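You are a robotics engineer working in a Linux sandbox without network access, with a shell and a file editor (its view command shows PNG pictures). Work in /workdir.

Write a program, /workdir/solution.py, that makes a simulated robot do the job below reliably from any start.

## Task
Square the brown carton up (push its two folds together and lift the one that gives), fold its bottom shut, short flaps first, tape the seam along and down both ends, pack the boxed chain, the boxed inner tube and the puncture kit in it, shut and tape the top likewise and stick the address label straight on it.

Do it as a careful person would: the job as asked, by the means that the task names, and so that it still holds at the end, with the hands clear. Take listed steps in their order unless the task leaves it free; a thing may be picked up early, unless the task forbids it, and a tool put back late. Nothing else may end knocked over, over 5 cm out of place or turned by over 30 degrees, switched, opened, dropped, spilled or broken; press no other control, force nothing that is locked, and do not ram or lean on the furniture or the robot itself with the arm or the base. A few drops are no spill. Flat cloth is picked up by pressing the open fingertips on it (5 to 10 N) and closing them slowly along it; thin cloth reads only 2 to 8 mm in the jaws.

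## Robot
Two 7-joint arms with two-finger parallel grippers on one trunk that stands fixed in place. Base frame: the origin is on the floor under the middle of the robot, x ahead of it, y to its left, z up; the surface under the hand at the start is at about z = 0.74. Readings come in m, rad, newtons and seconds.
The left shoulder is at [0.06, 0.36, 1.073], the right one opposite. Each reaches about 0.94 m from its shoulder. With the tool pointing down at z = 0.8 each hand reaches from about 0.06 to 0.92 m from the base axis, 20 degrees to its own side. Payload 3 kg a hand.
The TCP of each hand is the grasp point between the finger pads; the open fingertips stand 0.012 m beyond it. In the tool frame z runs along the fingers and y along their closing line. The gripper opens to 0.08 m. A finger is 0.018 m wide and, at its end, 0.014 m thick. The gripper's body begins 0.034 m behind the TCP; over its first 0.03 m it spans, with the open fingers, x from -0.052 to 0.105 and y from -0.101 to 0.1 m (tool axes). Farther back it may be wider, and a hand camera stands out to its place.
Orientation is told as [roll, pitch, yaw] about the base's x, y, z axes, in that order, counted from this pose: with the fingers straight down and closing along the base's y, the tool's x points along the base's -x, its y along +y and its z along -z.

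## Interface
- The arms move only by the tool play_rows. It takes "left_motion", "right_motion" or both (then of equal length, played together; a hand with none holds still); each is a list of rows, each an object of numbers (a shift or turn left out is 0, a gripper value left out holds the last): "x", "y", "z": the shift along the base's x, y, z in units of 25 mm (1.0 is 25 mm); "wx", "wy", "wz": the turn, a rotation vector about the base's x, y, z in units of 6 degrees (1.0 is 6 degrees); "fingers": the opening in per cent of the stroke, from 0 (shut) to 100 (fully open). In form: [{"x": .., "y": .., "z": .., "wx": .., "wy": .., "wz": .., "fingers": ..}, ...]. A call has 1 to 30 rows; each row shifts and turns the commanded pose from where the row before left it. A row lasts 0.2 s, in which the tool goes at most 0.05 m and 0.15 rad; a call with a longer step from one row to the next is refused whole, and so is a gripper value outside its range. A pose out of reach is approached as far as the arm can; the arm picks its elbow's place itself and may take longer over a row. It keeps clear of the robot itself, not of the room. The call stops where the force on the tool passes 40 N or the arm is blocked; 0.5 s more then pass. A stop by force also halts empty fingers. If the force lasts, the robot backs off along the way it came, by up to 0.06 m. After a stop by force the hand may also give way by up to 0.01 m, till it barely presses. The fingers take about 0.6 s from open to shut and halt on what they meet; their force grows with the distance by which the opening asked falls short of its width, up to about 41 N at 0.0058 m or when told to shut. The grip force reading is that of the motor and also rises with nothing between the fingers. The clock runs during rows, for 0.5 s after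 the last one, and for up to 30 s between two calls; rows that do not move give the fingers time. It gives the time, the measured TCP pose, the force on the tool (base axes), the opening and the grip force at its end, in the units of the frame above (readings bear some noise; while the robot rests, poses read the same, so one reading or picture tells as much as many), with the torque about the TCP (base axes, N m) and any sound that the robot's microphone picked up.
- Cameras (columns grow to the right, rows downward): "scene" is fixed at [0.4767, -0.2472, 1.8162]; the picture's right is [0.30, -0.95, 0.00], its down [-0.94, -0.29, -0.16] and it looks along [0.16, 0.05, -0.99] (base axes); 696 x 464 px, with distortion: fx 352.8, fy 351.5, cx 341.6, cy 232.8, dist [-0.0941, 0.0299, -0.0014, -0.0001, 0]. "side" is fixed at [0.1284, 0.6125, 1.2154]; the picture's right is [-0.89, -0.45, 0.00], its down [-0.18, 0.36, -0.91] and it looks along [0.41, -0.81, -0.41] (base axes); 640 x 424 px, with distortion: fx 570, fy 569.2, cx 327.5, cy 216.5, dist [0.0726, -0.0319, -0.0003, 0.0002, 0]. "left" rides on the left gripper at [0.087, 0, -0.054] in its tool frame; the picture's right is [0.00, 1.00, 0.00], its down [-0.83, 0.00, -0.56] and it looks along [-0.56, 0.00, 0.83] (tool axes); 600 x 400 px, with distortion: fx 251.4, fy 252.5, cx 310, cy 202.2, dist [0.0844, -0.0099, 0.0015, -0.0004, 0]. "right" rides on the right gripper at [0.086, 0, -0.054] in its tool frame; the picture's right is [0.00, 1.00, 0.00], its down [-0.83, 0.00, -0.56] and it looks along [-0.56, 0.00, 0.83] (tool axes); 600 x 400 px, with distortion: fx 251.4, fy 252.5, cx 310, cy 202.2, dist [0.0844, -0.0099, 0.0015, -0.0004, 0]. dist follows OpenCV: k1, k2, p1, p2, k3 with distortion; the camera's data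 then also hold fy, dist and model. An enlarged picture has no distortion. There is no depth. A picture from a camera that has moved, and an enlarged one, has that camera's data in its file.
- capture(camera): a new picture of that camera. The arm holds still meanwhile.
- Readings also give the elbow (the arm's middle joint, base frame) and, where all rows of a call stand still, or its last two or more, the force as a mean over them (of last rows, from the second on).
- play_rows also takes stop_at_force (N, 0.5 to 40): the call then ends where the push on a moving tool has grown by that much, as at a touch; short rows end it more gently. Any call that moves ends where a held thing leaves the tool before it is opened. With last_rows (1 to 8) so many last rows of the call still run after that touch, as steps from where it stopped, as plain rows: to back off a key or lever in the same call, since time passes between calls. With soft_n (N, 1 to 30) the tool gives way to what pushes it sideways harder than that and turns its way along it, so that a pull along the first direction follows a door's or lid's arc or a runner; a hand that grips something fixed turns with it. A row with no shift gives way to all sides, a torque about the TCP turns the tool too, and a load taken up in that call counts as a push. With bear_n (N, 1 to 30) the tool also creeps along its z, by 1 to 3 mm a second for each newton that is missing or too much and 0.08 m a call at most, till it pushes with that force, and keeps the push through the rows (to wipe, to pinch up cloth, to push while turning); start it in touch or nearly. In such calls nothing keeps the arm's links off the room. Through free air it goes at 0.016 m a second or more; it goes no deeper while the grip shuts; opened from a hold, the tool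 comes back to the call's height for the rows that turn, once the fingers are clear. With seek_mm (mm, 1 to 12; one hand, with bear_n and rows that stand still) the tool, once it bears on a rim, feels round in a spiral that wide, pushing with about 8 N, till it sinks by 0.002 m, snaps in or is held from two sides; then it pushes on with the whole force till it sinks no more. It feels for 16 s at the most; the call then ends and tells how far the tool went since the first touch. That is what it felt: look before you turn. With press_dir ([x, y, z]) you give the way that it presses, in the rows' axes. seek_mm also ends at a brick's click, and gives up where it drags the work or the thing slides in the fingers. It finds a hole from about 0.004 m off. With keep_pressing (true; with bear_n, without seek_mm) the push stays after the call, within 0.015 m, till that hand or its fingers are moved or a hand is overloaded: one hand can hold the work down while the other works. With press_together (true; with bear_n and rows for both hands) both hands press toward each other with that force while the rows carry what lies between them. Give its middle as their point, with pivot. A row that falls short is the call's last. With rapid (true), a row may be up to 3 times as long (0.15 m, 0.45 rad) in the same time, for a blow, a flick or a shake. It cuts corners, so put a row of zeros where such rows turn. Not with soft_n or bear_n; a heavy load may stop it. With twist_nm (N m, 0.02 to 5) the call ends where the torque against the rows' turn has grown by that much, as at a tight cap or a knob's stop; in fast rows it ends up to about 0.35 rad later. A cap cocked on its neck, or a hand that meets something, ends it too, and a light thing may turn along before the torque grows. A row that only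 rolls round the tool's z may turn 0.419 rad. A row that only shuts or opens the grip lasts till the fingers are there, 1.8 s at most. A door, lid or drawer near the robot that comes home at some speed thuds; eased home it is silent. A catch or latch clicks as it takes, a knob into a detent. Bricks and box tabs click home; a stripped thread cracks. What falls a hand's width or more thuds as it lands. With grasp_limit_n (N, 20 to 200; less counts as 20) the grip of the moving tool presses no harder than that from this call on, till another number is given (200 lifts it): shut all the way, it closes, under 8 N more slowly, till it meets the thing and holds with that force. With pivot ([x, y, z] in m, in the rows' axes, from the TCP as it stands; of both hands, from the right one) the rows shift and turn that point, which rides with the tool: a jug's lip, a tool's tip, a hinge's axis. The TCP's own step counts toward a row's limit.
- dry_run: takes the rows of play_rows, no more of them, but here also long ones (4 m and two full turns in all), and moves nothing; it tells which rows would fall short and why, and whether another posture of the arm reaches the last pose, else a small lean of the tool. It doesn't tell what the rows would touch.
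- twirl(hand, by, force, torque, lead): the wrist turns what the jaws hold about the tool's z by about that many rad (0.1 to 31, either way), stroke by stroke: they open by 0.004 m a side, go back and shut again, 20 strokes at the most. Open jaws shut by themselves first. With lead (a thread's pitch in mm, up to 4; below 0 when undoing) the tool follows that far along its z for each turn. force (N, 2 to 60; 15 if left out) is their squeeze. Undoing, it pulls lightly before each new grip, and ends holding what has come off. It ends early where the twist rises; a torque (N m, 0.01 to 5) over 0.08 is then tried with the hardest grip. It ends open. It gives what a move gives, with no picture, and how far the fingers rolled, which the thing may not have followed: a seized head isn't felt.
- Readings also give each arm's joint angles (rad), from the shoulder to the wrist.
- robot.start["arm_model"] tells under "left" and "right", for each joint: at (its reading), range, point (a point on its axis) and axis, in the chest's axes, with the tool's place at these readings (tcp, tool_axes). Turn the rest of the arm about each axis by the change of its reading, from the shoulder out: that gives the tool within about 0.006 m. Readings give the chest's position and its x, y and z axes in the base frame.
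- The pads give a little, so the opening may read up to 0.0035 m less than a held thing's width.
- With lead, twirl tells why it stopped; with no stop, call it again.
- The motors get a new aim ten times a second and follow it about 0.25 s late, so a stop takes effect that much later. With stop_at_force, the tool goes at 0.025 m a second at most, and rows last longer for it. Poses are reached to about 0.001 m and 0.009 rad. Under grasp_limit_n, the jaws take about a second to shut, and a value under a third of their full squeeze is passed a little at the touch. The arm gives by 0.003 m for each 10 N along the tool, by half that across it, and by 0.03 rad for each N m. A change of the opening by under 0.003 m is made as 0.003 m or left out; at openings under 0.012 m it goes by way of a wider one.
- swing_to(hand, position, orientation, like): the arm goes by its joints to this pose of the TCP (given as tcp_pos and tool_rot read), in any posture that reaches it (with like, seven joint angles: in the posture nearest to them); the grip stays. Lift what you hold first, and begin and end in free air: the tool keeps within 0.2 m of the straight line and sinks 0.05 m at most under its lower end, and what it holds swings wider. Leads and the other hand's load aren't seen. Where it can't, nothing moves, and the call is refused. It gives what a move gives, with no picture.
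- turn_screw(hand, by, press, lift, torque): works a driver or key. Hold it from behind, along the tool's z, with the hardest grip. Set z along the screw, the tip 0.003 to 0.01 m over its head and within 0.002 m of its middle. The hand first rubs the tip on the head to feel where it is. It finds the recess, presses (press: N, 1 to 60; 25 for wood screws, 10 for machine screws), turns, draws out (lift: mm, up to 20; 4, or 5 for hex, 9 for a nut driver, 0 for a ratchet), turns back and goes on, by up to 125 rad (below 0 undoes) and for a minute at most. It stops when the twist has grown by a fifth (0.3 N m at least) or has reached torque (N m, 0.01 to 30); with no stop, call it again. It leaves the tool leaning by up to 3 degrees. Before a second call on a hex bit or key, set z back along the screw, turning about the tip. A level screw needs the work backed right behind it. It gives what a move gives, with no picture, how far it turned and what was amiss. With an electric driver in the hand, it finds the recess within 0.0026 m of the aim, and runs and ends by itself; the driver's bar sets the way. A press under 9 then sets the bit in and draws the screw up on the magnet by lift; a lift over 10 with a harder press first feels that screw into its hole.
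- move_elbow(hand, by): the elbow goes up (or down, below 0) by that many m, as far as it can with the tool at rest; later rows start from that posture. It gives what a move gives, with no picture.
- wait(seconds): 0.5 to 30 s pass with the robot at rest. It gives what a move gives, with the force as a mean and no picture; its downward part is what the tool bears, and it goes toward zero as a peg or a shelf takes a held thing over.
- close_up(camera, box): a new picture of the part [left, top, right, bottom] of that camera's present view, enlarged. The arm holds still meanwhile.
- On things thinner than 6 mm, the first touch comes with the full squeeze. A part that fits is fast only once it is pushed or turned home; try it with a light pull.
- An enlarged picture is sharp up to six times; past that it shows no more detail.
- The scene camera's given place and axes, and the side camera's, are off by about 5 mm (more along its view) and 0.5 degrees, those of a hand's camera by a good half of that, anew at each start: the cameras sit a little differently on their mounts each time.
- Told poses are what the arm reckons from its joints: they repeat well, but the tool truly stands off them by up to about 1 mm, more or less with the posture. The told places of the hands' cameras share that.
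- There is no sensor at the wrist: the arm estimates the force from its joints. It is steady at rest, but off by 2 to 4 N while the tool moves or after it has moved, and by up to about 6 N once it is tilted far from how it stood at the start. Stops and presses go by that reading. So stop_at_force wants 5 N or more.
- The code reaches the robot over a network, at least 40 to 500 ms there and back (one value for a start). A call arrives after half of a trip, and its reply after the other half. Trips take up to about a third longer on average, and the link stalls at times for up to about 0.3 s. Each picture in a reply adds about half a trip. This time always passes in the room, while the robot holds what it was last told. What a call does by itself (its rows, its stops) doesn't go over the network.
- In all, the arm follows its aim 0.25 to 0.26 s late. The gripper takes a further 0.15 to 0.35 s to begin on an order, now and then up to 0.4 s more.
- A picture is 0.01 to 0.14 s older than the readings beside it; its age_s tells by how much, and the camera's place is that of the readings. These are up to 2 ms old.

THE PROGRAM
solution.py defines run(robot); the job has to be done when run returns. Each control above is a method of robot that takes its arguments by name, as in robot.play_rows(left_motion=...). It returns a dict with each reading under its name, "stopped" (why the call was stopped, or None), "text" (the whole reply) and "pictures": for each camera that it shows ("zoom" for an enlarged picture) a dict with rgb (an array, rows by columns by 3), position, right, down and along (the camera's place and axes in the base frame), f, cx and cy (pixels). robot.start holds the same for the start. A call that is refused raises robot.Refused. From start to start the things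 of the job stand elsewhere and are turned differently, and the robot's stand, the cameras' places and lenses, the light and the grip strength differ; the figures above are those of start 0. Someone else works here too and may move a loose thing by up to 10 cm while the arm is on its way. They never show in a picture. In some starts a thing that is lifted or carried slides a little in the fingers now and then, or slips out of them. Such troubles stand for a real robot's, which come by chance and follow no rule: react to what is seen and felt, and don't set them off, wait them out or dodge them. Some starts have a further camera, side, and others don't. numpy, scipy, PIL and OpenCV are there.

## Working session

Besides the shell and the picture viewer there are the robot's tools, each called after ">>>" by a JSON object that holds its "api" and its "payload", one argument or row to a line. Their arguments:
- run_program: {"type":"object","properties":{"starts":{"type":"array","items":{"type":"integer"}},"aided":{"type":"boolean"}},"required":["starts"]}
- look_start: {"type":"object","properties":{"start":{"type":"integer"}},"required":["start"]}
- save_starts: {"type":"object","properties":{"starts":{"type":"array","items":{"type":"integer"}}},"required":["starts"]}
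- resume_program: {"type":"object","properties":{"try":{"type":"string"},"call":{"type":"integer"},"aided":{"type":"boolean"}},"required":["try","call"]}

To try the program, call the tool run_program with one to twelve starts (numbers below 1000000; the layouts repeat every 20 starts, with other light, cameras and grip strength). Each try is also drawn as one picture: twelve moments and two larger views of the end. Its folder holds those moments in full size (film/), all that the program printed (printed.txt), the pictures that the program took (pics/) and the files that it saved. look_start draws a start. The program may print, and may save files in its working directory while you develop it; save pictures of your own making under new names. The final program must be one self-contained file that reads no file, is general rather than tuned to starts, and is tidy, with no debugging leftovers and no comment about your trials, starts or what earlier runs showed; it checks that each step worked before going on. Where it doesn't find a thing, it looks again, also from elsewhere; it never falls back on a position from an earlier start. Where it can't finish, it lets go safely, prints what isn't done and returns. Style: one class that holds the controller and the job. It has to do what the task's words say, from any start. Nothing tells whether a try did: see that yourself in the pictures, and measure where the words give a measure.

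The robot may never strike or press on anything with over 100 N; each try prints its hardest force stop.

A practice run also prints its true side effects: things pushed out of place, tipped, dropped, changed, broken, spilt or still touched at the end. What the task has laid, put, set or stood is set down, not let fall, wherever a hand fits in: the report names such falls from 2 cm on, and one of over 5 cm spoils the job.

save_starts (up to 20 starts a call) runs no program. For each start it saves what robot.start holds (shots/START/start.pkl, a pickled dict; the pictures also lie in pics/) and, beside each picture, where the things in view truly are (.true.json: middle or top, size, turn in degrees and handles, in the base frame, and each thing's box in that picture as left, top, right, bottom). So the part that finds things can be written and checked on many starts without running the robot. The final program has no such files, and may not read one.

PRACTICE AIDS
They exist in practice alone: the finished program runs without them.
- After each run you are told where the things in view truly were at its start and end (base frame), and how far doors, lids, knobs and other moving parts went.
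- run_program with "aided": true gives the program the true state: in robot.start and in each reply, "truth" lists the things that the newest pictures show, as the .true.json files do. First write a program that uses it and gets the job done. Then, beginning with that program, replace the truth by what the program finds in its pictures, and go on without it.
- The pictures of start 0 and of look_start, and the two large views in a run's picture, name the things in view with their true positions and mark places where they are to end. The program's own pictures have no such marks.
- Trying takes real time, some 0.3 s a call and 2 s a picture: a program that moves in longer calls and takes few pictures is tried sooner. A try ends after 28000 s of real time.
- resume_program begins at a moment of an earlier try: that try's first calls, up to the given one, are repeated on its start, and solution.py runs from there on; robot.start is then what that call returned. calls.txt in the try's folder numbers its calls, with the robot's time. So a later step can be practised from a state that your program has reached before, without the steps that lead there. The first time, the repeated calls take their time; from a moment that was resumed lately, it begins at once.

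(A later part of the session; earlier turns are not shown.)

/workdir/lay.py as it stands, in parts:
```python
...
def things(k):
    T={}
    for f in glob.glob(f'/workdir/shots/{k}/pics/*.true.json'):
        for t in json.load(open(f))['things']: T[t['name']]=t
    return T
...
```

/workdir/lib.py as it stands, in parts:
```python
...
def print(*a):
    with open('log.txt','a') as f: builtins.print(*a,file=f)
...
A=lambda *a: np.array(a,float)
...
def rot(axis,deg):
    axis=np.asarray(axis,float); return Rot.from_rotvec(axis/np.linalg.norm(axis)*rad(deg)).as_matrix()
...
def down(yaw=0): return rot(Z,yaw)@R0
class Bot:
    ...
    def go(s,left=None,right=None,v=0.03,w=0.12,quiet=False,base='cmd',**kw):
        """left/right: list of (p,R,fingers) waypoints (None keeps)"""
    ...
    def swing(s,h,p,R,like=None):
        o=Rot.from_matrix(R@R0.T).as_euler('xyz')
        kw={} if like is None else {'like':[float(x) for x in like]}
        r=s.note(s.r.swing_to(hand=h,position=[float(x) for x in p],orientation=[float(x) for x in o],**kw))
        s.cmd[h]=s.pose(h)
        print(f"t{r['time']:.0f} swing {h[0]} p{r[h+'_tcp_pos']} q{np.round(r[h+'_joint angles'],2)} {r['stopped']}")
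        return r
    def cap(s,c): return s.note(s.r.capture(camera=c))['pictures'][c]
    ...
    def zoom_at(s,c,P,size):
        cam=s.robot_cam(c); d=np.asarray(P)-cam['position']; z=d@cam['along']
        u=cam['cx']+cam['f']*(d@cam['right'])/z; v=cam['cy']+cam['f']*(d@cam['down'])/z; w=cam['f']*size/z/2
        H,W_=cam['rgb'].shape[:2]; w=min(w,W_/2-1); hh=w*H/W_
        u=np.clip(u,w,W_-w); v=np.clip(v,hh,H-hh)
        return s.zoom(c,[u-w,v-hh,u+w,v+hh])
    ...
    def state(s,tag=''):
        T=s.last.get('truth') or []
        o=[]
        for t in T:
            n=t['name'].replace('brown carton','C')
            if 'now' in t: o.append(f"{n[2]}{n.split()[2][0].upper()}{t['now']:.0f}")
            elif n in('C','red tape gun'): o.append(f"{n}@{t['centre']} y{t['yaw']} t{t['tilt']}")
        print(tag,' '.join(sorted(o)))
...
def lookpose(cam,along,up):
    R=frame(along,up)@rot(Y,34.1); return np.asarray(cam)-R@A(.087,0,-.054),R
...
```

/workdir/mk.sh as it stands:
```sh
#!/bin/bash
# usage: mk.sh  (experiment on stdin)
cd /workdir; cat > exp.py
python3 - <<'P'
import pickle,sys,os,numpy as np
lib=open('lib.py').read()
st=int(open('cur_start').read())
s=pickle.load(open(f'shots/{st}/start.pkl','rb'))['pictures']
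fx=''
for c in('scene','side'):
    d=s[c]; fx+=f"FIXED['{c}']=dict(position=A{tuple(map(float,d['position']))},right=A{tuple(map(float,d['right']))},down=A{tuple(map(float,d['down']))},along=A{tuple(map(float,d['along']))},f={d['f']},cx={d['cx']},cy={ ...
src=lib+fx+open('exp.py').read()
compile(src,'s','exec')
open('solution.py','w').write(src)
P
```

```bash
cd /workdir; for n in 009 016 020 022 023 025; do echo "#### $n"; sed -n '/^def run/,$p' runs/${n}_start14/solution.py; done
```

```text
#### 009
def run(robot):
    b=Bot(robot)
    b.go(right=(A(.35,-.5,1.0),down(45)),left=(A(.35,.4,1.0),down(-45)),quiet=True)
    b.cap('scene'); b.state()
    t=b.truth['brown carton']; c=np.array(t['centre']); c[2]=.74; yaw=t['yaw']; u=rot(Z,yaw)@X; v=np.cross(Z,u)
    P=c+u*.075
    b.go(right=(P+Z*.05,down(yaw+90),100),quiet=True)
    b.go(right=(P+Z*.015,),v=.005,stop_at_force=6); b.state()
    b.go(right=(b.pose('right')[0]-Z*.003,),v=.005); b.state()
    b.go(right=(b.pose('right')[0]-u*.036-v*.06,),v=.005,bear_n=8); b.state()
    b.go(right=(b.pose('right')[0]+Z*.08,),quiet=True); b.state()
    t=b.truth['brown carton']; c=np.array(t['centre']); c[2]=.74; yaw=t['yaw']; u=rot(Z,yaw)@X; v=np.cross(Z,u)
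    L=c-u*.11; Rf=c+u*.26; H=c+u*.11
    RL=rot(v,-5)@down(yaw); RR=rot(v,5)@down(yaw+180)
    tipL=lambda P,R=RL:(P-R@A(-.009,0,.012),R)   # inner lower corner of the finger
    tipR=lambda P,R=RR:(P-R@A(-.009,0,.012),R)
    b.go(left=tipL(L-u*.008+Z*.1)+(60,),right=tipR(Rf+u*.008+Z*.1)+(60,),quiet=True)
    b.go(left=tipL(L-u*.008+Z*.003),right=tipR(Rf+u*.008+Z*.003),v=.015)
    b.go(left=tipL(L-u*.002+Z*.003),v=.005)
    b.go(right=tipR(Rf-u*.015+Z*.003),v=.003,stop_at_force=12); b.state()
    b.zoom_at('side',c+u*.07,0.5)
    for a in (3,6,10,20,35,50):
        b.go(right=tipR(H+(u*math.cos(rad(a))+Z*math.sin(rad(a)))*.15-u*0.002+Z*0.0),v=.01); b.state(a)
    b.zoom_at('side',c+u*.07,0.5)
    b.go(right=(b.pose('right')[0]+u*.06,),v=.01); b.state('rel')
    b.note(robot.wait(seconds=3)); b.state('3s')
#### 016
def run(robot):
    b=Bot(robot); b.state()
    yaw=-85; u=rot(Z,yaw)@X; v=np.cross(Z,u)
    def tipL(P,t=8): R=rot(v,-t)@down(yaw); return (P-R@A(-.009,0,.012),R)
    def tipR(P,t=8): R=rot(v,t)@down(yaw+180); return (P-R@A(-.009,0,.012),R)
    b.go(right=(b.pose('right')[0]+u*.02,),v=.005,quiet=True)
    b.go(left=(b.pose('left')[0]+u*.01,),v=.005,quiet=True)
    t=b.truth['brown carton']; c=np.array(t['centre']); c[2]=.74
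    L=c-u*.11; Rf=c+u*.26; zl,zr=.0045,.0095
    b.go(left=tipL(L-u*.006+Z*zl),right=tipR(Rf+u*.008+Z*zr),v=.005,quiet=True,base='meas')
    b.go(left=tipL(L+u*.001+Z*zl),v=.005)
    b.go(right=tipR(Rf-u*.015+Z*zr),v=.002,stop_at_force=8,quiet=True); b.state()
    edge=lambda h:b.pose(h)[0]+b.pose(h)[1]@A(-.009,0,.012)
    A0=edge('left'); C0=edge('right'); print('span',(C0-A0)@u)
    gap=(C0-A0)@u-.37
    e=lambda a:u*math.cos(rad(a))+Z*math.sin(rad(a))
    def cfg(th,al,tl,pre,sh):
        Ap=A0+u*sh+Z*(.22*math.sin(rad(al))); Cp=Ap+.22*e(-al)+.15*e(th-al); d=unit(Cp-Ap)
        return tipL(Ap,tl),tipR(Cp+d*(gap-pre),max(8,al-40))
    def play(L,tag):
        W=[cfg(*x) for x in L]; r=b.go(left=[w[0] for w in W],right=[w[1] for w in W],v=.01,w=.06,quiet=True)
        b.state(f"{tag} {r['left_force']} {r['right_force']}")
    play([(2,0,8,.008,0),(4,0,8,.012,0),(6,0,8,.014,0)],6)
    play([(8,0,8,.014,0),(10,0,8,.012,0)],10)
    play([(15,0,8,.005,0.002),(25,0,8,.003,.005)],25)
    def path(a,b_,als=[0,5,22,42,55]):
        o=[]
        for th in np.linspace(a,b_,int(abs(a-b_)/5)+1)[1:]:
            al=np.interp(th,[25,50,90,125,150],als); o.append((th,al,max(8,th-al-90+45),np.interp(th,[25,50],[.003,0]),np.interp(th,[25,90,125,150],[.005,.06,.10,.13])))
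        return o
    play(path(25,125),125)
    play(path(125,150),150); b.zoom_at('side',c+u*.07+Z*.1,0.6)
    play(path(150,110,[0,0,8,40,55]),110)
    play(path(110,90,[0,0,8,40,55]),90)
    b.go(left=(b.cmd['left'][0]-u*.03+Z*.02,),right=(b.cmd['right'][0]+u*.03,),v=.005,quiet=True); b.state('rel')
    b.zoom_at('side',c+u*.07+Z*.1,0.6)
    b.note(robot.wait(seconds=10)); b.state('10s')
#### 020
def run(robot):
    b=Bot(robot); b.state()
    t=b.truth['brown carton']; yaw=t['yaw']; u=rot(Z,yaw)@X; v=np.cross(Z,u)
    c=np.array(t['centre']); c[2]=.74+.079; c=c+u*.012   # tube centre
    F0=np.column_stack([u,v,Z])
    def hands(c,F,half,ph=35,off=A(0,0,.035),f=70):
        o={}
        for h,s in(('left',-1),('right',1)):
            R=rot(X,ph)@rot(Y,s*45)@down(0 if s<0 else 180)
            P=off+X*s*half
            o[h]=(c+F@(P-R@A(-.009,0,.012)),F@R,f)
        return o
    H=hands(c+u*.006,F0,.114+.03)
    b.go(left=(b.pose('left')[0]+Z*.05-u*.02,),right=(b.pose('right')[0]+Z*.05+u*.02,),quiet=True)
    b.go(**H)
    b.go(**hands(c+u*.003,F0,.114-.004),v=.005); b.state('sq')
    W=[]
    for a in np.linspace(0,90,10):
        cc=c.copy(); cc[2]=.74+.079*math.cos(rad(a))+.1205*math.sin(rad(a))+.012
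        W.append(hands(cc,rot(u,-a)@F0,.110))
    b.go(left=[w['left'] for w in W[:6]],right=[w['right'] for w in W[:6]],v=.015,w=.08); b.state('mid'); b.zoom_at('side',c+Z*.05,.6)
    b.go(left=[w['left'] for w in W[6:]],right=[w['right'] for w in W[6:]],v=.015,w=.08); b.state('end')
    cc[2]=.74+.121; F1=rot(u,-90)@F0
    b.go(**hands(cc,F1,.110),v=.004); b.state('down'); b.zoom_at('side',c+Z*.05,.6)
    b.go(**hands(cc,F1,.15),v=.008); b.cap('scene'); b.state('rel')
    for k,t in b.truth.items():
        if 'carton' in k: print(k,t.get('centre'),t.get('pivot'),t.get('now'))
#### 022
def run(robot):
    b=Bot(robot); b.state()
    yaw=-85; u=rot(Z,yaw)@X; v=np.cross(Z,u); c=A(.5165,-.1475,0)
    def push(s,th,r,off=0,t=0):
        inw=-s*u; hinge=c+s*u*.112+Z*.903
        e=Z*math.cos(rad(th))+inw*math.sin(rad(th)); n=-inw*math.cos(rad(th))+Z*math.sin(rad(th))
        R=rot(u,-t)@down(yaw+90)
        tip=hinge+e*r+n*(.002+off)   # outer-lower edge of inner finger (inner-lower when past 90)
        return (tip-inw*(.054 if th<=90 else .054-min(.014,(th-90)/15*.014))-R@A(0,0,.012),R,100)
    b.go(left=(b.pose('left')[0]+Z*.15-u*.03,),right=(b.pose('right')[0]+Z*.15+u*.03,),quiet=True)
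    b.swing('left',*push(-1,0,.1,.06)[:2],like=[0,.5,0,2,0,.7,0])
    b.swing('right',*push(1,0,.1,.06)[:2],like=[0,.5,0,2,0,.7,0])
    def arc(ths,r,off=0,t=0):
        rr=b.go(left=[push(-1,a,r,off,t) for a in ths],right=[push(1,a,r,off,t) for a in ths],v=.012,quiet=True); b.state(f"{ths[-1]} {rr['left_force']} {rr['right_force']}")
    arc([0],.05,.03); arc([0],.05,.002); arc([15],.05);arc([30],.05); arc([15,0],.05,.005)
    arc([15,30,45,60],.04); arc([45,30,15],.04,.005)
    arc([30,45,60,75,90],.03);b.zoom_at('side',c+Z*.92,.5);  arc([75,60,45,30],.03,.005)
    arc([45,60,75,90],.03); b.note(robot.wait(seconds=10)); arc([75,60,45,30],.03,.005)
    arc([45,60,75,90,105,120],.032); arc([135],.035);b.zoom_at('side',c+Z*.92,.5); arc([120,105,90,75,60,45],.03,.005)
    b.zoom_at('side',c+Z*.92,.5)
    b.note(robot.wait(seconds=10)); b.state()
#### 023
def run(robot):
    b=Bot(robot); b.state()
    yaw=-87; u=rot(Z,yaw)@X; v=np.cross(Z,u); c=A(.5185,-.1495,0)
    def push(s,th,r,off=0,t=0):
        inw=-s*u; hinge=c+s*u*.112+Z*.903
        e=Z*math.cos(rad(th))+inw*math.sin(rad(th)); n=-inw*math.cos(rad(th))+Z*math.sin(rad(th))
        R=rot(u,-t)@down(yaw+90)
        tip=hinge+e*r+n*(.002+off)   # outer-lower edge of inner finger (inner-lower when past 90)
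        return (tip-inw*(.054 if th<=90 else .054-min(.014,(th-90)/15*.014))-R@A(0,0,.012),R,100)
    def arc(ths,r,off=0,t=0):
        rr=b.go(left=[push(-1,a,r,off,t) for a in ths],right=[push(1,a,r,off,t) for a in ths],v=.012,quiet=True); b.state(f"{ths[-1]} {rr['left_force']} {rr['right_force']}")
    arc([140],.037); arc([147],.04); arc([153],.04)
    b.note(robot.wait(seconds=8)); b.state()
    arc([135,120,105,90,75,60],.03,.005)
    b.note(robot.wait(seconds=5)); b.state()
    b.go(left=(b.pose('left')[0]+Z*.11,),right=(b.pose('right')[0]+Z*.11,),quiet=True)
    b.cap('scene'); b.state();b.zoom_at('side',c+Z*.92,.4);b.zoom_at('scene',c+Z*.92,.4)
#### 025
def run(robot):
    b=Bot(robot); b.state()
    yaw=-87; u=rot(Z,yaw)@X; v=np.cross(Z,u); c=A(.5185,-.1495,0)

    b.go(left=(A(.5,.25,1.05),down(-80)),right=(c+v*.077+Z*1.03,down(yaw+180),50),quiet=True)
    b.go(right=(c+v*.077+Z*.968,),v=.015,quiet=True); r=b.grip('right',0); b.state(r['right_finger_gap'])
    c1=A(.60,-.10,0); W=[]
    for k in np.linspace(0,1,7):
        Q=rot(Z,-83*k); W.append((c+(c1-c)*k+Q@v*.077+Z*(.976 if 0<k<1 else .969),Q@down(yaw+180)))
    b.go(right=[(c+v*.077+Z*.976,)]+W[1:-1]+[(W[-1][0]+Z*.007,W[-1][1])],w=.1); b.state('carry')
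    b.go(right=W[-1],quiet=True); b.grip('right',50); b.go(right=(W[-1][0]+Z*.06,),quiet=True); b.cap('scene'); b.state('yawed')
    c=(np.array(b.truth['brown carton back wall']['centre'])+b.truth['brown carton']['centre'])/2; c[2]=0; print(c)
    yaw=b.truth['brown carton']['yaw']+180; d=rot(Z,yaw)@X; n_=np.cross(Z,d)
    def push(s,th,r,off=0,t=32):
        inw=-s*n_; hinge=c+s*n_*.077+Z*.907
        e=Z*math.cos(rad(th))+inw*math.sin(rad(th)); n=-inw*math.cos(rad(th))+Z*math.sin(rad(th))
        R=rot(d,-s*t)@down(yaw-s*90)
        sup=.009*(abs(n@R[:,0])+abs(n@R[:,2]))
        return (hinge+e*r+n*(.002+sup+off)-R@A(0,0,.003),R,100)
    def arc(ths,r,off=0):
        rr=b.go(left=[push(1,a,r,off) for a in ths],right=[push(-1,a,r,off) for a in ths],v=.012,quiet=True); b.state(f"{ths[-1]} {rr['left_force']} {rr['right_force']}")
    b.go(left=push(1,0,.14,.04),right=push(-1,0,.14,.04))
    arc([0],.055,.03); arc([0],.055); arc([10,20],.055); arc([30,45],.052); arc([60,75],.05); arc([85],.05); arc([92],.05); b.note(robot.wait(seconds=10)); b.zoom_at("side",c+Z*.9,.4); arc([75,60,45,30],.05,.005)
    b.zoom_at('side',c+Z*.9,.4)
```

```bash
cd /workdir; for n in 033 034 035 036 039; do echo "#### $n"; sed -n '/^def run/,$p' runs/${n}_start14/solution.py; done; ls runs/039_start14; cat runs/039_start14/log.txt | tail -50
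```

```text
#### 033
def run(robot):
    b=Bot(robot); b.state()
    def hands(F0,g,ph,half,be=41,f=70):
        o={}
        for h,s in(('left',1),('right',-1)):
            R=rot(Y,-ph)@rot(X,-s*be)@down(-s*90)
            o[h]=(g+F0@(Y*s*half-R@A(-.009,0,.012)),F0@R,f)
        return o
    c=A(.604,-.0965,0); F0=rot(Z,9)
    for h in ('left','right'): b.swing(h,*hands(F0,c+Z*1.03,-20,.17)[h][:2],like=[0,.6,.3,1.9,.8,.9,-1.6])
    b.go(**hands(F0,c+Z*.87,-10,.10),quiet=True);b.go(**hands(F0,c+Z*.87,-10,.075),v=.005,quiet=True);b.go(**hands(F0,c+Z*.88,-10,.075),v=.01,quiet=True)
    c=A(.56,-.06,0); F0=rot(Z,-10); d,n=F0[:,0],F0[:,1]
    b.go(**hands(F0,c+Z*.88,-10,.075),v=.015,w=.06,quiet=True);b.go(**hands(F0,c+Z*.87,-10,.075),v=.005,quiet=True);b.go(**hands(F0,c+Z*.87,-10,.105),v=.01,quiet=True); b.state('carried')
    def turn(c,hl,hh,off,ph0,shift):
        def at(a,lift,half,sh):
            Q=rot(n,-a); cc=c+d*sh+Z*(.74+hh*math.cos(rad(a))+hl*math.sin(rad(a))+lift)
            return hands(F0,cc+Q@(d*off[0]+Z*off[1]),ph0+a,half)
        b.go(**at(0,0.02,.079+.025,0),quiet=True)
        b.go(**at(0,0,.079+.02,0)); b.go(**at(0,0,.079-.004,0),v=.005,quiet=True); b.state('sq')
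        W=[at(a,.012,.075,shift*a/90) for a in np.linspace(0,90,10)]
        b.go(left=[w['left'] for w in W],right=[w['right'] for w in W],v=.015,w=.08,quiet=True); b.state('end')
        b.go(**at(90,0,.075,shift),v=.004); b.state('down'); b.zoom_at('side',c+Z*.86,.6)
        b.go(**at(90,0,.079+.025,shift),v=.008,quiet=True); b.state('rel')
        return c+d*shift
    c=turn(c,.114,.0845,(0,.0375),-62,-.0)
    c=turn(c,.0845,.114,(-.0095,0),-65,0.03)
    b.go(left=(b.pose('left')[0]+Z*.15+n*.05,),right=(b.pose('right')[0]+Z*.15-n*.05,),quiet=True)
    b.cap('scene'); b.state();b.zoom_at('side',c+Z*.84,.4);b.zoom_at('scene',c+Z*.84,.4)
    for k,t in b.truth.items():
        if 'carton' in k: print(k[6:],t.get('centre'),t.get('pivot'))
#### 034
def run(robot):
    b=Bot(robot); b.state()
    c=A(.5925,-.065,0); yaw=-10; F0=rot(Z,yaw); d,n=F0[:,0],F0[:,1]
    def push(s,th,r,off,t):
        out=s*n; hinge=c+out*.077+Z*.833
        e=Z*math.cos(rad(th))+out*math.sin(rad(th)); m=-out*math.cos(rad(th))+Z*math.sin(rad(th))
        R=rot(d,-s*t)@down(yaw-s*90)
        sup=.009*(abs(m@R[:,0])+abs(m@R[:,2]))
        return (hinge+e*r+m*(.002+sup+off)-R@A(0,0,.003),R,100)
    def arc(ths,r,off=0):
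        T=lambda a:np.interp(a,[0,40,90,135],[22,15,8,8])
        rr=b.go(left=[push(1,a,r,off,T(a)) for a in ths],right=[push(-1,a,r,off,T(a)) for a in ths],v=.012,quiet=True); b.state(f"{ths[-1]} {rr['left_force']} {rr['right_force']}")
    for h,s in(('left',1),('right',-1)): b.swing(h,*push(s,0,.16,-.06,22)[:2],like=[0,.6,.3,1.9,.5,.9,-1.6])
    arc([0],.11,.006); arc([0],.06,.006); arc([10,20],.06); arc([35,50,65],.055); arc([80,95],.05); arc([110,125,135],.05)
    b.zoom_at('side',c+Z*.84,.5)
    arc([120,105,90,75,60,45],.05,.005)
    arc([60,75,90,105,120,135],.05); b.note(robot.wait(seconds=10)); arc([120,105,90,75,60,45],.05,.005)
    b.go(left=(b.pose('left')[0]+Z*.12+n*.1,),right=(b.pose('right')[0]+Z*.12-n*.2,),quiet=True)
    b.cap('scene'); b.state();b.zoom_at('side',c+Z*.84,.5)
#### 035
def run(robot):
    b=Bot(robot); b.state()
    c=A(.592,-.0655,0); yaw=-10; F0=rot(Z,yaw); d,n=F0[:,0],F0[:,1]
    def items(tag):
        b.state(tag); print('   ',[(k[-5:],np.round([(A(*t['centre'])-c)@d,(A(*t['centre'])-c)@n,t['centre'][2]],3).tolist(),t['yaw'],t['tilt']) for k,t in b.truth.items() if k in('puncture kit','boxed chain','boxed inner tube')])
    def pick(name):
        t=b.truth[name]; P=A(*t['centre']); P[2]=t['foot_top_z'][1]-.002; R=down(t['yaw'])@rot(Y,15); f=(t['size'][1]+.012)/.0008
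        b.go(left=(P+Z*.16,R,f),quiet=True); b.go(left=(P+Z*.03,R),quiet=True); b.go(left=(P,R),v=.01,quiet=True); r=b.grip('left',0,6,grasp_limit_n=25)
        r=b.go(left=(P+Z*.2,R)); items('lifted')
    def place(name,s,ro):
        t=b.truth[name]; w,h=t['size'][1:]; Rf=down(yaw-90)@rot(Y,15); R=rot(n,-ro)@Rf
        z=(.748 if ro else .745)+(h-.002)*math.cos(rad(ro))+w/2*abs(math.sin(rad(ro)))
        P=c+d*s+Z*z
        b.go(left=[(A(*P[:2],.97),R)],quiet=True); b.go(left=(A(*P[:2],.87),R),v=.02,quiet=True); b.go(left=(P,R),v=.01); items('in'); b.zoom_at('side',c+Z*.84,.45)
        b.grip('left',(w+.008)/.0008); items('let go')
        b.go(left=(P+Z*.03,R),v=.01,quiet=True); b.go(left=(A(*P[:2],.97),R),quiet=True); items('out')
    Rr=down(yaw+90); Pn=c-d*.112+Z*.890
    b.go(right=[(Pn+Z*.07,Rr,50)],left=(A(.55,.25,1.0),down(-45)),quiet=True); b.go(right=(Pn,),v=.015,quiet=True); b.grip('right',0)
    b.go(right=(Pn-n*.09-d*.02+Z*.001,),v=.015); items('slid')
    pick('puncture kit')
    b.go(right=(Pn,),v=.015,quiet=True); b.grip('right',50); b.go(right=[(Pn+Z*.07,),(A(.45,-.4,1.05),)],quiet=True); items('back')
    place('puncture kit',.033,28)
    pick('boxed chain'); place('boxed chain',-.033,-28)
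    b.go(left=(A(.55,.25,1.0),down(-45)),quiet=True); b.zoom_at('scene',c+Z*.8,.4); items('end')
#### 036
def run(robot):
    b=Bot(robot); b.state()
    c=A(.592,-.0715,0); yaw=-14; F0=rot(Z,yaw); d,n=F0[:,0],F0[:,1]
    def items(tag):
        b.state(tag); print('   ',[(k[-5:],np.round([(A(*t['centre'])-c)@d,(A(*t['centre'])-c)@n,t['centre'][2]],3).tolist(),t['yaw'],t['tilt']) for k,t in b.truth.items() if k in('puncture kit','boxed chain','boxed inner tube')])
    Rf=down(yaw-90)@rot(Y,15)
    b.go(left=(c+Z*.97,Rf,0),quiet=True); b.go(left=(c+d*.003+Z*.85,),quiet=True); b.go(left=(c+d*.003+Z*.773,),v=.01); b.grip('left',48,6); items('spread'); b.grip('left',20); b.go(left=(c+Z*.97,),quiet=True)
    t=b.truth['boxed inner tube']; P=A(*t['centre']); P[2]=t['foot_top_z'][1]-.002; R=down(t['yaw'])@rot(Y,15); f=(t['size'][1]+.016)/.0008
    b.go(left=(P+Z*.16,R,f),quiet=True); b.go(left=(P+Z*.03,R),quiet=True); b.go(left=(P,R),v=.01,quiet=True); r=b.grip('left',0,6,grasp_limit_n=25)
    r=b.go(left=(P+Z*.2,R)); b.go(left=(c+Z*.97,Rf),quiet=True); b.go(left=(c+Z*.85,),quiet=True); b.go(left=(c+d*.002+Z*.788,),v=.01); b.grip('left',68); b.go(left=(c+Z*1.0,),quiet=True); items('tube')
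    def push(s,th,r,off=0):
        inw=-s*d; hinge=c+s*d*.112+Z*.829
        e=Z*math.cos(rad(th))+inw*math.sin(rad(th)); m=-inw*math.cos(rad(th))+Z*math.sin(rad(th))
        R=down(yaw+s*90); tip=hinge+e*r+m*(.002+off)
        return (tip-inw*(.054 if th<=90 else .054-min(.014,(th-90)/15*.014))-R@A(0,0,.012),R,100)
    def arc(ths,r,off=0):
        rr=b.go(left=[push(-1,a,r,off) for a in ths],right=[push(1,a,r,off) for a in ths],v=.012,quiet=True); b.state(f"{ths[-1]} {rr['left_force']} {rr['right_force']}")
    b.go(left=push(-1,0,.14,.02)); b.go(right=push(1,0,.14,.02))
    arc([0],.05,.015); arc([0,15,30],.05); arc([45,60],.04); arc([75,90,105,120],.032); arc([135],.036); b.zoom_at('side',c+Z*.84,.5)
    for T in (10,20,30,30):
        b.note(robot.wait(seconds=T)); b.state(T); arc([120,105,90,75,60],.03,.005); arc([75,90,105,120],.032); arc([135],.036)
    arc([120,105,90,75,60],.03,.005); b.note(robot.wait(seconds=20)); items('after')
#### 039
def run(robot):
    b=Bot(robot); b.state()
    c=A(.5925,-.0715,0); yaw=-13.5; F0=rot(Z,yaw); d,n=F0[:,0],F0[:,1]; top=.835
    b.go(left=(b.pose('left')[0]+Z*.1,),right=(b.pose('right')[0]+Z*.1,),quiet=True)
    def push(s,th,r=.055,off=0):
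        t=np.interp(th,[-40,0],[40,32]); inw=-s*n; hinge=c+s*n*.077+Z*.833
        e=Z*math.cos(rad(th))+inw*math.sin(rad(th)); m=-inw*math.cos(rad(th))+Z*math.sin(rad(th))
        R=rot(d,-s*t)@down(yaw-s*90)
        if th<=-t: return (hinge+e*.075+m*.002+R@A(.009+off,0,.003),R,100)
        sup=.009*(abs(m@R[:,0])+abs(m@R[:,2]))
        return (hinge+e*r+m*(.002+sup+off)-R@A(0,0,.003),R,100)
    S={'left':1,'right':-1}
    def arc(hs,ths,r=.055,off=0):
        rr=b.go(**{h:[push(S[h],a,r,off) for a in ths] for h in hs},v=.012,quiet=True); b.state(f"{ths[-1]} {rr['left_force']} {rr['right_force']}")
        if rr['stopped']: raise SystemExit
    def under(s):
        p,R,f=push(s,-85,0,.008); return [(p-R[:,2]*.05+Z*.06,R,f),(p-R[:,2]*.05,R,f),(p,R,f)]
    Rh=rot(d,18)@down(yaw+90); hold=lambda z:(c-n*.05+Z*z-Rh@A(.009,0,.012),Rh,100)
    b.go(left=under(1)[0],right=hold(.92),quiet=True); b.go(left=under(1)[1:],right=[hold(.86),hold(.829)],v=.015); b.state('hold')
    arc(['left'],[-80,-65,-50,-40,-25,-10,0]); arc(['left'],[15,30,45,60]); b.zoom_at('side',c+Z*.85,.45)
    b.go(right=[hold(.90)]+under(-1),quiet=True); b.state('right under')
    arc(['right'],[-80,-65,-50,-40,-25,-10,0]); arc(['right'],[15,30,45,60])
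    arc(S,[75,85,93],.05); b.note(robot.wait(seconds=8)); arc(S,[75,60,45,30],.05,.005)
    b.go(left=(b.pose('left')[0]+Z*.1+n*.03,),right=(b.pose('right')[0]+Z*.1-n*.03,),quiet=True); b.zoom_at('side',c+Z*.85,.45)
    c=(np.array(b.truth['brown carton back wall']['centre'])+b.truth['brown carton']['centre'])/2; c[2]=0; yaw=b.truth['brown carton']['yaw']; print(c,yaw)
    hand,d,n=gunhand(c,yaw)
    P=A(.546,-.515,.74)+rot(Z,-94)@A(-.04,-.0178,.027); R=down(-94)
    b.swing('right',P+Z*.2,R,like=[0,0,0,2.3,0,.8,1.4])
    Rl=rot(n,-30)@down(yaw); hold=lambda z:(c-d*.06+Z*z-Rl@A(.009,0,.012),Rl,80)
    b.swing('left',*hold(top+.13)[:2],like=[.6,.3,0,2,-.4,.7,.6])
    b.go(left=hold(top+.05),right=(P+Z*.1,R,60),quiet=True); b.go(left=hold(top-.005),v=.008); b.state('held')
    b.go(right=(P,R,60),v=.015,quiet=True); b.grip('right',0,5); b.go(right=(P+Z*.25,R),v=.02,quiet=True)
    p,R2=hand(.15,top+.04,0)
    b.go(right=[(A(.65,-.35,1.08),Slerp([0,1],Rot.from_matrix([R,R2]))(.5).as_matrix()),(p,R2)])
    b.go(right=hand(.14,top-.05,0)); gst(b,'air')
    b.go(right=hand(.120,top-.05,0),v=.004,quiet=True); gst(b,'press')
    b.go(right=hand(.120,top-.003,0),v=.006,quiet=True); gst(b,'up')
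    b.go(right=[hand(.112+.008*math.cos(a),top-.002+.009*math.sin(a),0) for a in np.radians([30,60,90])],v=.004,quiet=True); gst(b,'corner')
    b.go(right=hand(.0,top+.007,0),v=.008); gst(b,'mid')
    p,R=b.pose('left')
    Rl=rot(d,-40)@down(yaw-90); side=lambda lat,z:(c+n*lat+Z*z-Rl@A(.009,0,.012),Rl,100)
    b.go(left=(p+Z*.03-d*.02,),v=.01,quiet=True)
    b.go(left=[(p+Z*.06-d*.03+n*.17,),side(.17,top+.05),side(.06,top+.02)])
    b.go(left=side(.06,top-.003),v=.006); gst(b,'side')
    b.go(right=[hand(-.05,top+.008,-25),hand(-.108,top+.008,-58)],v=.012,w=.08); gst(b,'near')
    b.go(right=[hand(-.113,top+.011,-58),hand(-.124,top+.006,-58),hand(-.128,top-.004,-58),hand(-.125,top-.012,-58),hand(-.121,top-.014,-58)],v=.004,quiet=True); gst(b,'corner')
    b.go(right=hand(-.121,top-.055,-58),v=.006); gst(b,'down'); b.zoom_at('side',c+Z*.85,.5)
    b.go(right=[hand(-.123-(psi+45)*.0003,top-.055,psi) for psi in(-45,-35,-25)],w=.06); gst(b,'tilt')
    b.go(right=hand(-.17,top-.055,-25),v=.006,quiet=True); gst(b,'away')
    b.go(right=[hand(-.17,top+.05,-25),hand(-.12,top+.08,-10,-.2)],quiet=True)
    b.go(left=[(b.pose('left')[0]+Z*.03,),(b.pose('left')[0]+Z*.15+n*.15,)],quiet=True);  gst(b,'off')
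    b.go(right=[(P+Z*.3+X*.03,Slerp([0,1],Rot.from_matrix([b.pose('right')[1],down(-94)]))(.7).as_matrix()),(P+Z*.15,down(-94)),(P+Z*.015,)],quiet=True)
    b.go(right=(P-Z*.006,),v=.004,stop_at_force=6); b.grip('right',60); b.go(right=(P+Z*.2,),quiet=True)
    b.zoom_at('side',c+Z*.82,.35); b.cap('scene'); b.state()
calls.txt
film
film.png
log.txt
pics
printed.txt
solution.py
 C@[0.607, 0.004, 0.787] y-14.0 t90 bB90 bT-80 bW92 fB90 fT-78 lB90 lT79 lW88 rB90 rT81 rW88
t693 l p[0.6305 0.0871 0.824 ] err[-0.   0.1 -0.3] 0.2d F[0.0, 0.6, -0.2] gap0.0799 q[-0.42  0.85  0.8   1.92  0.22  0.6  -1.81]
t693 r p[ 0.5824 -0.1152  0.8428] err[ 0.4  0.2 -0.4] 0.3d F[-2.2, 0.3, 1.7] gap0.0799 q[-0.25  0.51  0.63  2.25 -0.07  0.31 -0.98]
hold C@[0.607, 0.004, 0.787] y-14.0 t90 bB90 bT-80 bW92 fB90 fT-78 lB90 lT92 lW88 rB90 rT93 rW88
0 [-1.3, 2.8, -0.9] [0.1, 0.9, 2.0] C@[0.606, -0.001, 0.79] y-14.0 t91 bB90 bT-80 bW92 fB90 fT-9 lB90 lT93 lW88 rB90 rT93 rW88
60 [-1.1, 4.6, 2.7] [-0.8, 0.3, 2.1] C@[0.605, -0.004, 0.787] y-13.0 t90 bB90 bT-80 bW92 fB90 fT54 lB90 lT92 lW88 rB90 rT93 rW88
right under C@[0.605, -0.005, 0.787] y-13.0 t90 bB90 bT-80 bW92 fB90 fT54 lB90 lT89 lW88 rB90 rT86 rW88
0 [-0.4, 2.6, 2.5] [-4.1, -5.6, -2.0] C@[0.605, -0.004, 0.787] y-13.0 t90 bB90 bT6 bW92 fB90 fT55 lB90 lT89 lW88 rB90 rT86 rW88
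60 [-0.9, 2.9, 2.7] [-2.8, -6.0, 3.5] C@[0.605, -0.003, 0.787] y-13.0 t90 bB90 bT63 bW92 fB90 fT55 lB90 lT88 lW88 rB90 rT89 rW88
93 [-1.6, 4.1, 7.4] [-2.6, -3.4, 7.7] C@[0.606, -0.003, 0.787] y-13.0 t90 bB90 bT90 bW92 fB90 fT90 lB90 lT90 lW88 rB90 rT90 rW88
30 [-1.0, -0.1, -0.6] [-1.7, 0.4, 0.1] C@[0.606, -0.003, 0.787] y-13.0 t90 bB90 bT36 bW92 fB90 fT37 lB90 lT88 lW88 rB90 rT88 rW88
[ 0.5905 -0.0785  0.    ] -13.0
t728 swing r p[0.5312, -0.4743, 0.9675] q[-0.2  -0.04 -0.04  2.41 -0.    0.77  1.4 ] None
t732 swing l p[0.5335, -0.0652, 0.9799] q[ 0.97  0.24 -0.25  2.16 -0.59  0.34  1.03] None
t736 l p[ 0.5345 -0.0666  0.8497] err[ 0.7 -1.2  4.8] 0.4d F[-2.6, 0.4, 10.2] gap0.0634 q[ 1.12  0.56 -0.44  2.12 -0.72  0.07  1.28]
held C@[0.606, -0.004, 0.787] y-13.0 t90 bB90 bT90 bW92 fB90 fT90 lB90 lT90 lW88 rB90 rT90 red tape gun@[0.546, -0.515, 0.769] y-94.0 t0
t748 r p[ 0.7668 -0.1163  1.0558] err[ 0.2  0.8 -1. ] 0.5d F[-1.9, -1.5, -3.6] gap0.022 q[-0.03  0.6   0.15  1.64  1.7   1.26  0.87]
t750 r p[ 0.7579 -0.1145  0.9664] err[ 1.   0.4 -0.4] 0.1d F[-2.3, -2.1, -2.3] gap0.022 q[-0.04  0.74  0.17  1.65  1.73  1.28  0.72]
air F [-2.6, -1.9, -3.4] T [-0.28, 0.55, -0.46] L [-0.1, -1.1, 10.6] gap 0.022 C [0.606, -0.004, 0.787] -13.0 [89.8, 90.0, 90.0, 90.0] [] []
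press F [2.7, -3.6, -3.7] T [-0.33, -0.26, -0.29] L [-0.6, -0.9, 10.8] gap 0.022 C [0.606, -0.004, 0.787] -13.0 [89.8, 90.0, 90.0, 90.0] [] []
up F [2.4, -3.5, -1.8] T [-0.26, -0.28, -0.35] L [-2.9, -0.2, 10.9] gap 0.022 C [0.605, -0.004, 0.787] -13.0 [89.8, 90.0, 90.0, 90.0] [] []
corner F [3.7, -3.6, -0.4] T [-0.12, -0.28, -0.33] L [-2.8, -0.4, 10.7] gap 0.022 C [0.605, -0.004, 0.787] -13.0 [90.0, 90.0, 90.0, 90.0] [] []
t765 r p[ 0.6214 -0.0815  1.0277] err[0.9 1.9 3.9] 0.4d F[-0.6, -2.9, 7.8] gap0.022 q[-0.05  0.31  0.25  2.17  1.86  1.26  0.61]
mid F [-0.6, -3.1, 8.1] T [-0.16, 0.78, -0.34] L [-2.3, -0.6, 10.1] gap 0.022 C [0.605, -0.004, 0.787] -13.0 [90.3, 90.3, 90.0, 90.0] [] []
t774 l p[ 0.6036 -0.0193  0.8694] err[-0.6 -0.1 -0.6] 0.3d F[-0.9, 0.0, 0.2] gap0.0799 q[-0.6   1.32  1.25  1.86 -0.8   0.69 -0.98]
t775 l p[ 0.6037 -0.0201  0.8495] err[-0.5 -0.9  2.5] 0.2d F[-5.0, 0.4, 7.0] gap0.0799 q[-0.58  1.36  1.23  1.85 -0.84  0.67 -0.98]
side F [-1.5, -2.3, 7.4] T [-0.23, 0.88, -0.39] L [-5.0, 0.5, 7.3] gap 0.022 C [0.605, -0.004, 0.787] -13.0 [90.3, 90.3, 90.0, 90.0] [] []
t782 r p[ 0.3518 -0.0193  0.9647] err[ 0.7  1.9 -0.3] 0.5d F[-2.7, -3.0, 3.5] gap0.0223 q[ 0.13 -0.04  0.43  2.86  2.34  1.36 -0.79]
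near F [-2.7, -2.9, 4.2] T [-0.43, 0.1, -0.4] L [-4.9, 0.3, 7.3] gap 0.0223 C [0.605, -0.004, 0.787] -13.0 [90.3, 90.3, 90.0, 90.0] [] []
corner F [-6.7, -1.8, -2.6] T [-0.17, 1.05, -0.36] L [-3.2, -0.3, 7.1] gap 0.022 C [0.606, -0.004, 0.787] -13.0 [90.3, 90.3, 90.0, 90.0] [] []
t791 r p[ 0.3379 -0.016   0.8999] err[-0.6  2.3 -2.1] 0.9d F[-5.7, -1.8, -1.8] gap0.022 q[ 0.13  0.25  0.4   2.81  2.31  1.43 -0.99]
down F [-5.6, -1.9, -1.8] T [-0.07, 1.13, -0.41] L [-3.0, -0.5, 7.1] gap 0.022 C [0.606, -0.004, 0.787] -13.0 [90.2, 90.3, 90.0, 90.0] [] []
t795 r p[ 0.4147 -0.0325  0.9581] err[-2.5  3.9  0.5] 1.3d F[-11.0, -1.3, 3.9] gap0.022 q[ 0.04  0.11  0.37  2.71  2.17  1.35 -0.17]
tilt F [-12.0, -1.3, 5.3] T [-0.03, 1.3, -0.34] L [2.4, -0.8, 6.6] gap 0.022 C [0.608, -0.004, 0.787] -13.0 [90.2, 90.3, 90.0, 90.0] [] []
away F [-2.4, -3.0, -3.9] T [-0.02, 0.52, -0.39] L [1.3, -0.3, 7.4] gap 0.022 C [0.608, -0.004, 0.787] -13.0 [90.2, 90.3, 90.0, 90.0] [] []
off F [-2.5, -4.4, -3.7] T [-0.09, 0.51, -0.55] L [-2.1, 0.2, -0.3] gap 0.022 C [0.607, -0.004, 0.787] -13.0 [90.2, 90.3, 90.0, 90.0] [] []
STOP stopped in row 6 (right hand): the force on the tool changed by as much as 
t814 r p[ 0.5326 -0.472   0.7674] err[1.6 1.9 6.4] 0.2d F[-1.2, 1.2, -3.7] gap0.022 q[-0.29  0.46  0.04  2.41 -0.09  0.28  1.48]
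 C@[0.607, -0.004, 0.787] y-13.0 t90 bT90 fB90 fT90 lB90 lT90 lW88 rT90 rW88 red tape gun@[0.547, -0.513, 0.769] y-94.0 t0
```

View /workdir/runs/039_start14/film.png

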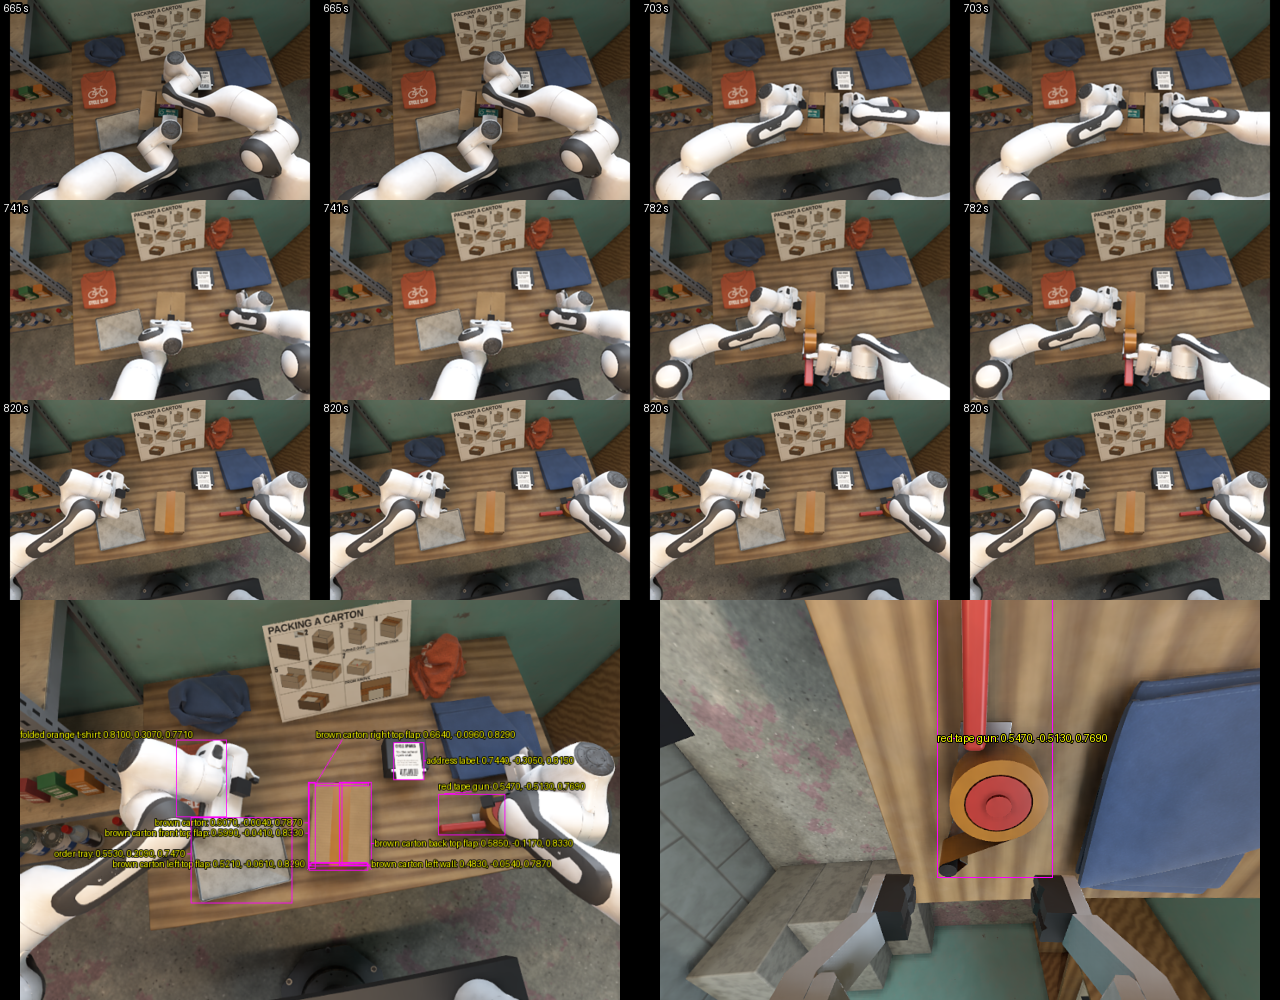

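```bash
cd /workdir; python3 - <<'E'
from lay import *
T=things(14)
for k,t in T.items():
    if 'label' in k or 'feeder' in k: print(json.dumps(t))
for k in range(20):
    T=things(k); 
    a=[t for n,t in T.items() if 'label' in n]
    print(k,[(t['name'][:14],t['centre'],t['yaw'],t['size']) for t in a])
E
```

```text
{"name": "address label", "centre": [0.744, -0.305, 0.815], "size": [0.076, 0.114, 0.0], "yaw": -98.0, "tilt": 0, "foot_top_z": [0.814, 0.816]}
{"name": "label feeder", "centre": [0.769, -0.309, 0.777], "size": [0.12, 0.118, 0.075], "yaw": -98.0, "tilt": 0, "foot_top_z": [0.74, 0.815]}
0 [('address label', [0.719, -0.411, 0.815], -76.0, [0.076, 0.114, 0.0])]
1 [('address label', [0.829, -0.339, 0.815], -96.0, [0.076, 0.114, 0.0])]
2 [('address label', [0.744, -0.35, 0.815], -66.0, [0.076, 0.114, 0.0])]
3 [('address label', [0.807, -0.313, 0.815], -96.0, [0.076, 0.114, 0.0])]
4 [('address label', [0.757, -0.345, 0.815], -91.0, [0.076, 0.114, 0.0]), ('label feeder', [0.783, -0.346, 0.777], -91.0, [0.12, 0.118, 0.075])]
5 [('address label', [0.68, -0.368, 0.815], -79.0, [0.076, 0.114, 0.0])]
6 [('address label', [0.838, -0.339, 0.815], -96.0, [0.076, 0.114, 0.0])]
7 [('address label', [0.856, -0.407, 0.815], -91.0, [0.076, 0.114, 0.0])]
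8 [('address label', [0.744, -0.236, 0.815], -99.0, [0.076, 0.114, 0.0]), ('label feeder', [0.77, -0.24, 0.777], -99.0, [0.12, 0.118, 0.075])]
9 [('address label', [0.669, -0.331, 0.815], -116.0, [0.076, 0.114, 0.0]), ('label feeder', [0.693, -0.343, 0.777], -116.0, [0.12, 0.118, 0.075])]
10 [('address label', [0.797, -0.349, 0.815], -97.0, [0.076, 0.114, 0.0])]
11 [('address label', [0.775, -0.292, 0.815], -81.0, [0.076, 0.114, 0.0]), ('label feeder', [0.8, -0.288, 0.777], -81.0, [0.12, 0.118, 0.075])]
12 [('address label', [0.669, -0.346, 0.815], -93.0, [0.076, 0.114, 0.0])]
13 [('address label', [0.774, -0.43, 0.815], -81.0, [0.076, 0.114, 0.0]), ('label feeder', [0.799, -0.426, 0.777], -81.0, [0.12, 0.118, 0.075])]
14 [('address label', [0.744, -0.305, 0.815], -98.0, [0.076, 0.114, 0.0]), ('label feeder', [0.769, -0.309, 0.777], -98.0, [0.12, 0.118, 0.075])]
15 [('address label', [0.754, -0.43, 0.815], -90.0, [0.076, 0.114, 0.0])]
16 [('address label', [0.699, -0.442, 0.815], -70.0, [0.076, 0.114, 0.0])]
17 [('address label', [0.839, -0.353, 0.815], -84.0, [0.076, 0.114, 0.0])]
18 [('address label', [0.715, -0.259, 0.815], -114.0, [0.076, 0.114, 0.0]), ('label feeder', [0.739, -0.27, 0.777], -114.0, [0.12, 0.118, 0.075])]
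19 [('address label', [0.825, -0.304, 0.815], -80.0, [0.076, 0.114, 0.0]), ('label feeder', [0.85, -0.299, 0.777], -80.0, [0.12, 0.118, 0.075])]
```

```bash
cd /workdir; ./mk.sh <<'E'
def run(robot):
    b=Bot(robot); b.state()
    L=A(.744,-.305,.815); a=rot(Z,-8)@X; w=np.cross(Z,a); E=L-a*.057
    b.go(right=(A(.55,-.5,1.0),),quiet=True)
    p,R=lookpose(E-w*.13-a*.03+Z*.075,w*.13+a*.04-Z*.08,Z)
    print(p,R)
    p,R=lookpose(E-a*.10+Z*.13,a*.10-Z*.13,a)
    b.zoom_at('side',E,.2)
    b.zoom_at('scene',L,.2)
    R=rot(Z,-8)@rot(Y,-45)@down(90)
    b.swing('right',E-a*.06+Z*.10,R,like=[-0.15,0.61,0.21,1.97,-2.39,0.3,0.87])
    b.zoom_at('right',E,.25)
    b.go(right=(E-a*.03+Z*.04,R,40))
    b.zoom_at('right',E,.15)
    b.zoom_at('side',E,.3)
    b.cap('right')
E
```

```text
(no output)
```

>>> {"api": "resume_program", "payload": {
  "try": "039_start14",
  "call": 331,
  "aided": true
}}

```text
start 14: the program ran to its end; ended at 830 s after 9 calls; force stops 0; side effects: none; picture: runs/040_start14/film.png
truly, at the start (base frame, m): brown carton middle [0.569, -0.099, 0.742], turned -86.0 degrees; boxed chain middle [0.553, 0.209, 0.757], turned 4.0 degrees; brown carton inside top [0.53, -0.102, 0.819], turned -86.0 degrees; boxed inner tube middle [0.547, 0.289, 0.766], turned 4.0 degrees; puncture kit middle [0.56, 0.129, 0.756], turned 4.0 degrees; address label middle [0.744, -0.305, 0.815], turned -98.0 degrees; brown carton back wall middle [0.579, -0.249, 0.751], turned to 178.0 degrees (shut 90.0, open 0.0); brown carton back top flap middle [0.663, -0.244, 0.751], turned to 0.0 degrees (shut 90.0, open 0.0); brown carton right wall middle [0.581, -0.284, 0.744], turned to 2.0 degrees (shut 90.0, open 0.0); brown carton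 right top flap middle [0.661, -0.279, 0.744], turned to 0.0 degrees (shut 90.0, open 0.0); brown carton back bottom flap middle [0.495, -0.254, 0.751], turned to 0.0 degrees (shut 90.0, open 0.0); order tray middle [0.553, 0.209, 0.747], turned -86.0 degrees; brown carton right bottom flap middle [0.501, -0.289, 0.744], turned to -0.0 degrees (shut 90.0, open 0.0); label feeder middle [0.769, -0.309, 0.777], turned -98.0 degrees; brown carton front top flap middle [0.653, -0.094, 0.742], turned to 0.0 degrees (shut 90.0, open 0.0); brown carton left wall middle [0.567, -0.064, 0.749], turned to 2.0 degrees (shut 90.0, open 0.0)
truly, at the end (base frame, m): brown carton middle [0.607, -0.004, 0.787], turned -13.0 degrees; boxed chain middle [0.537, -0.064, 0.76], turned -103.0 degrees; boxed inner tube middle [0.595, -0.079, 0.766], turned -104.0 degrees; puncture kit middle [0.65, -0.083, 0.759], turned -102.0 degrees; address label middle [0.744, -0.305, 0.815], turned -98.0 degrees; label feeder middle [0.769, -0.309, 0.777], turned -98.0 degrees; brown carton back wall middle [0.577, -0.154, 0.787], turned to 91.6 degrees (shut 90.0, open 0.0); brown carton back top flap middle [0.585, -0.117, 0.833], turned to 90.2 degrees (shut 90.0, open 0.0); brown carton right top flap middle [0.664, -0.096, 0.829], turned to 90.0 degrees (shut 90.0, open 0.0); brown carton right wall middle [0.701, -0.104, 0.787], turned to 88.4 degrees (shut 90.0, open 0.0); brown carton back bottom flap middle [0.585, -0.117, 0.742], turned to 90.0 degrees (shut 90.0, open 0.0); brown carton right bottom flap middle [0.664, -0.096, 0.745], turned to 89.7 degrees (shut 90.0, open 0.0); brown carton front top flap middle [0.599, -0.041, 0.833], turned to 90.3 degrees (shut 90.0, open 0.0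); brown carton left top flap middle [0.521, -0.061, 0.829], turned to 90.0 degrees (shut 90.0, open 0.0); red tape gun middle [0.547, -0.513, 0.769], turned -94.0 degrees; order tray middle [0.553, 0.209, 0.747], turned -86.0 degrees
truly, parts that move: brown carton back wall turns from 90 (shut) to 0 (open) degrees: 178 at the start, 91.6 to 178 on the way, 91.6 at the end; brown carton back top flap turns from 90 (shut) to 0 (open) degrees: 0 at the start, -79.5 to 90.3 on the way, 90.2 at the end; brown carton right wall turns from 90 (shut) to 0 (open) degrees: 2 at the start, 2 to 88.4 on the way, 88.4 at the end; brown carton right top flap turns from 90 (shut) to 0 (open) degrees: 0 at the start, 0 to 93.2 on the way, 90 at the end; brown carton back bottom flap turns from 90 (shut) to 0 (open) degrees: 0 at the start, 0 to 90 on the way, 90 at the end; brown carton right bottom flap turns from 90 (shut) to 0 (open) degrees: -0 at the start, -0 to 89.7 on the way, 89.7 at the end; brown carton front top flap turns from 90 (shut) to 0 (open) degrees: 0 at the start, -78 to 90.3 on the way, 90.3 at the end; brown carton left wall turns from 90 (shut) to 0 (open) degrees: 2 at the start, 2 to 88.4 on the way, 88.4 at the end
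```

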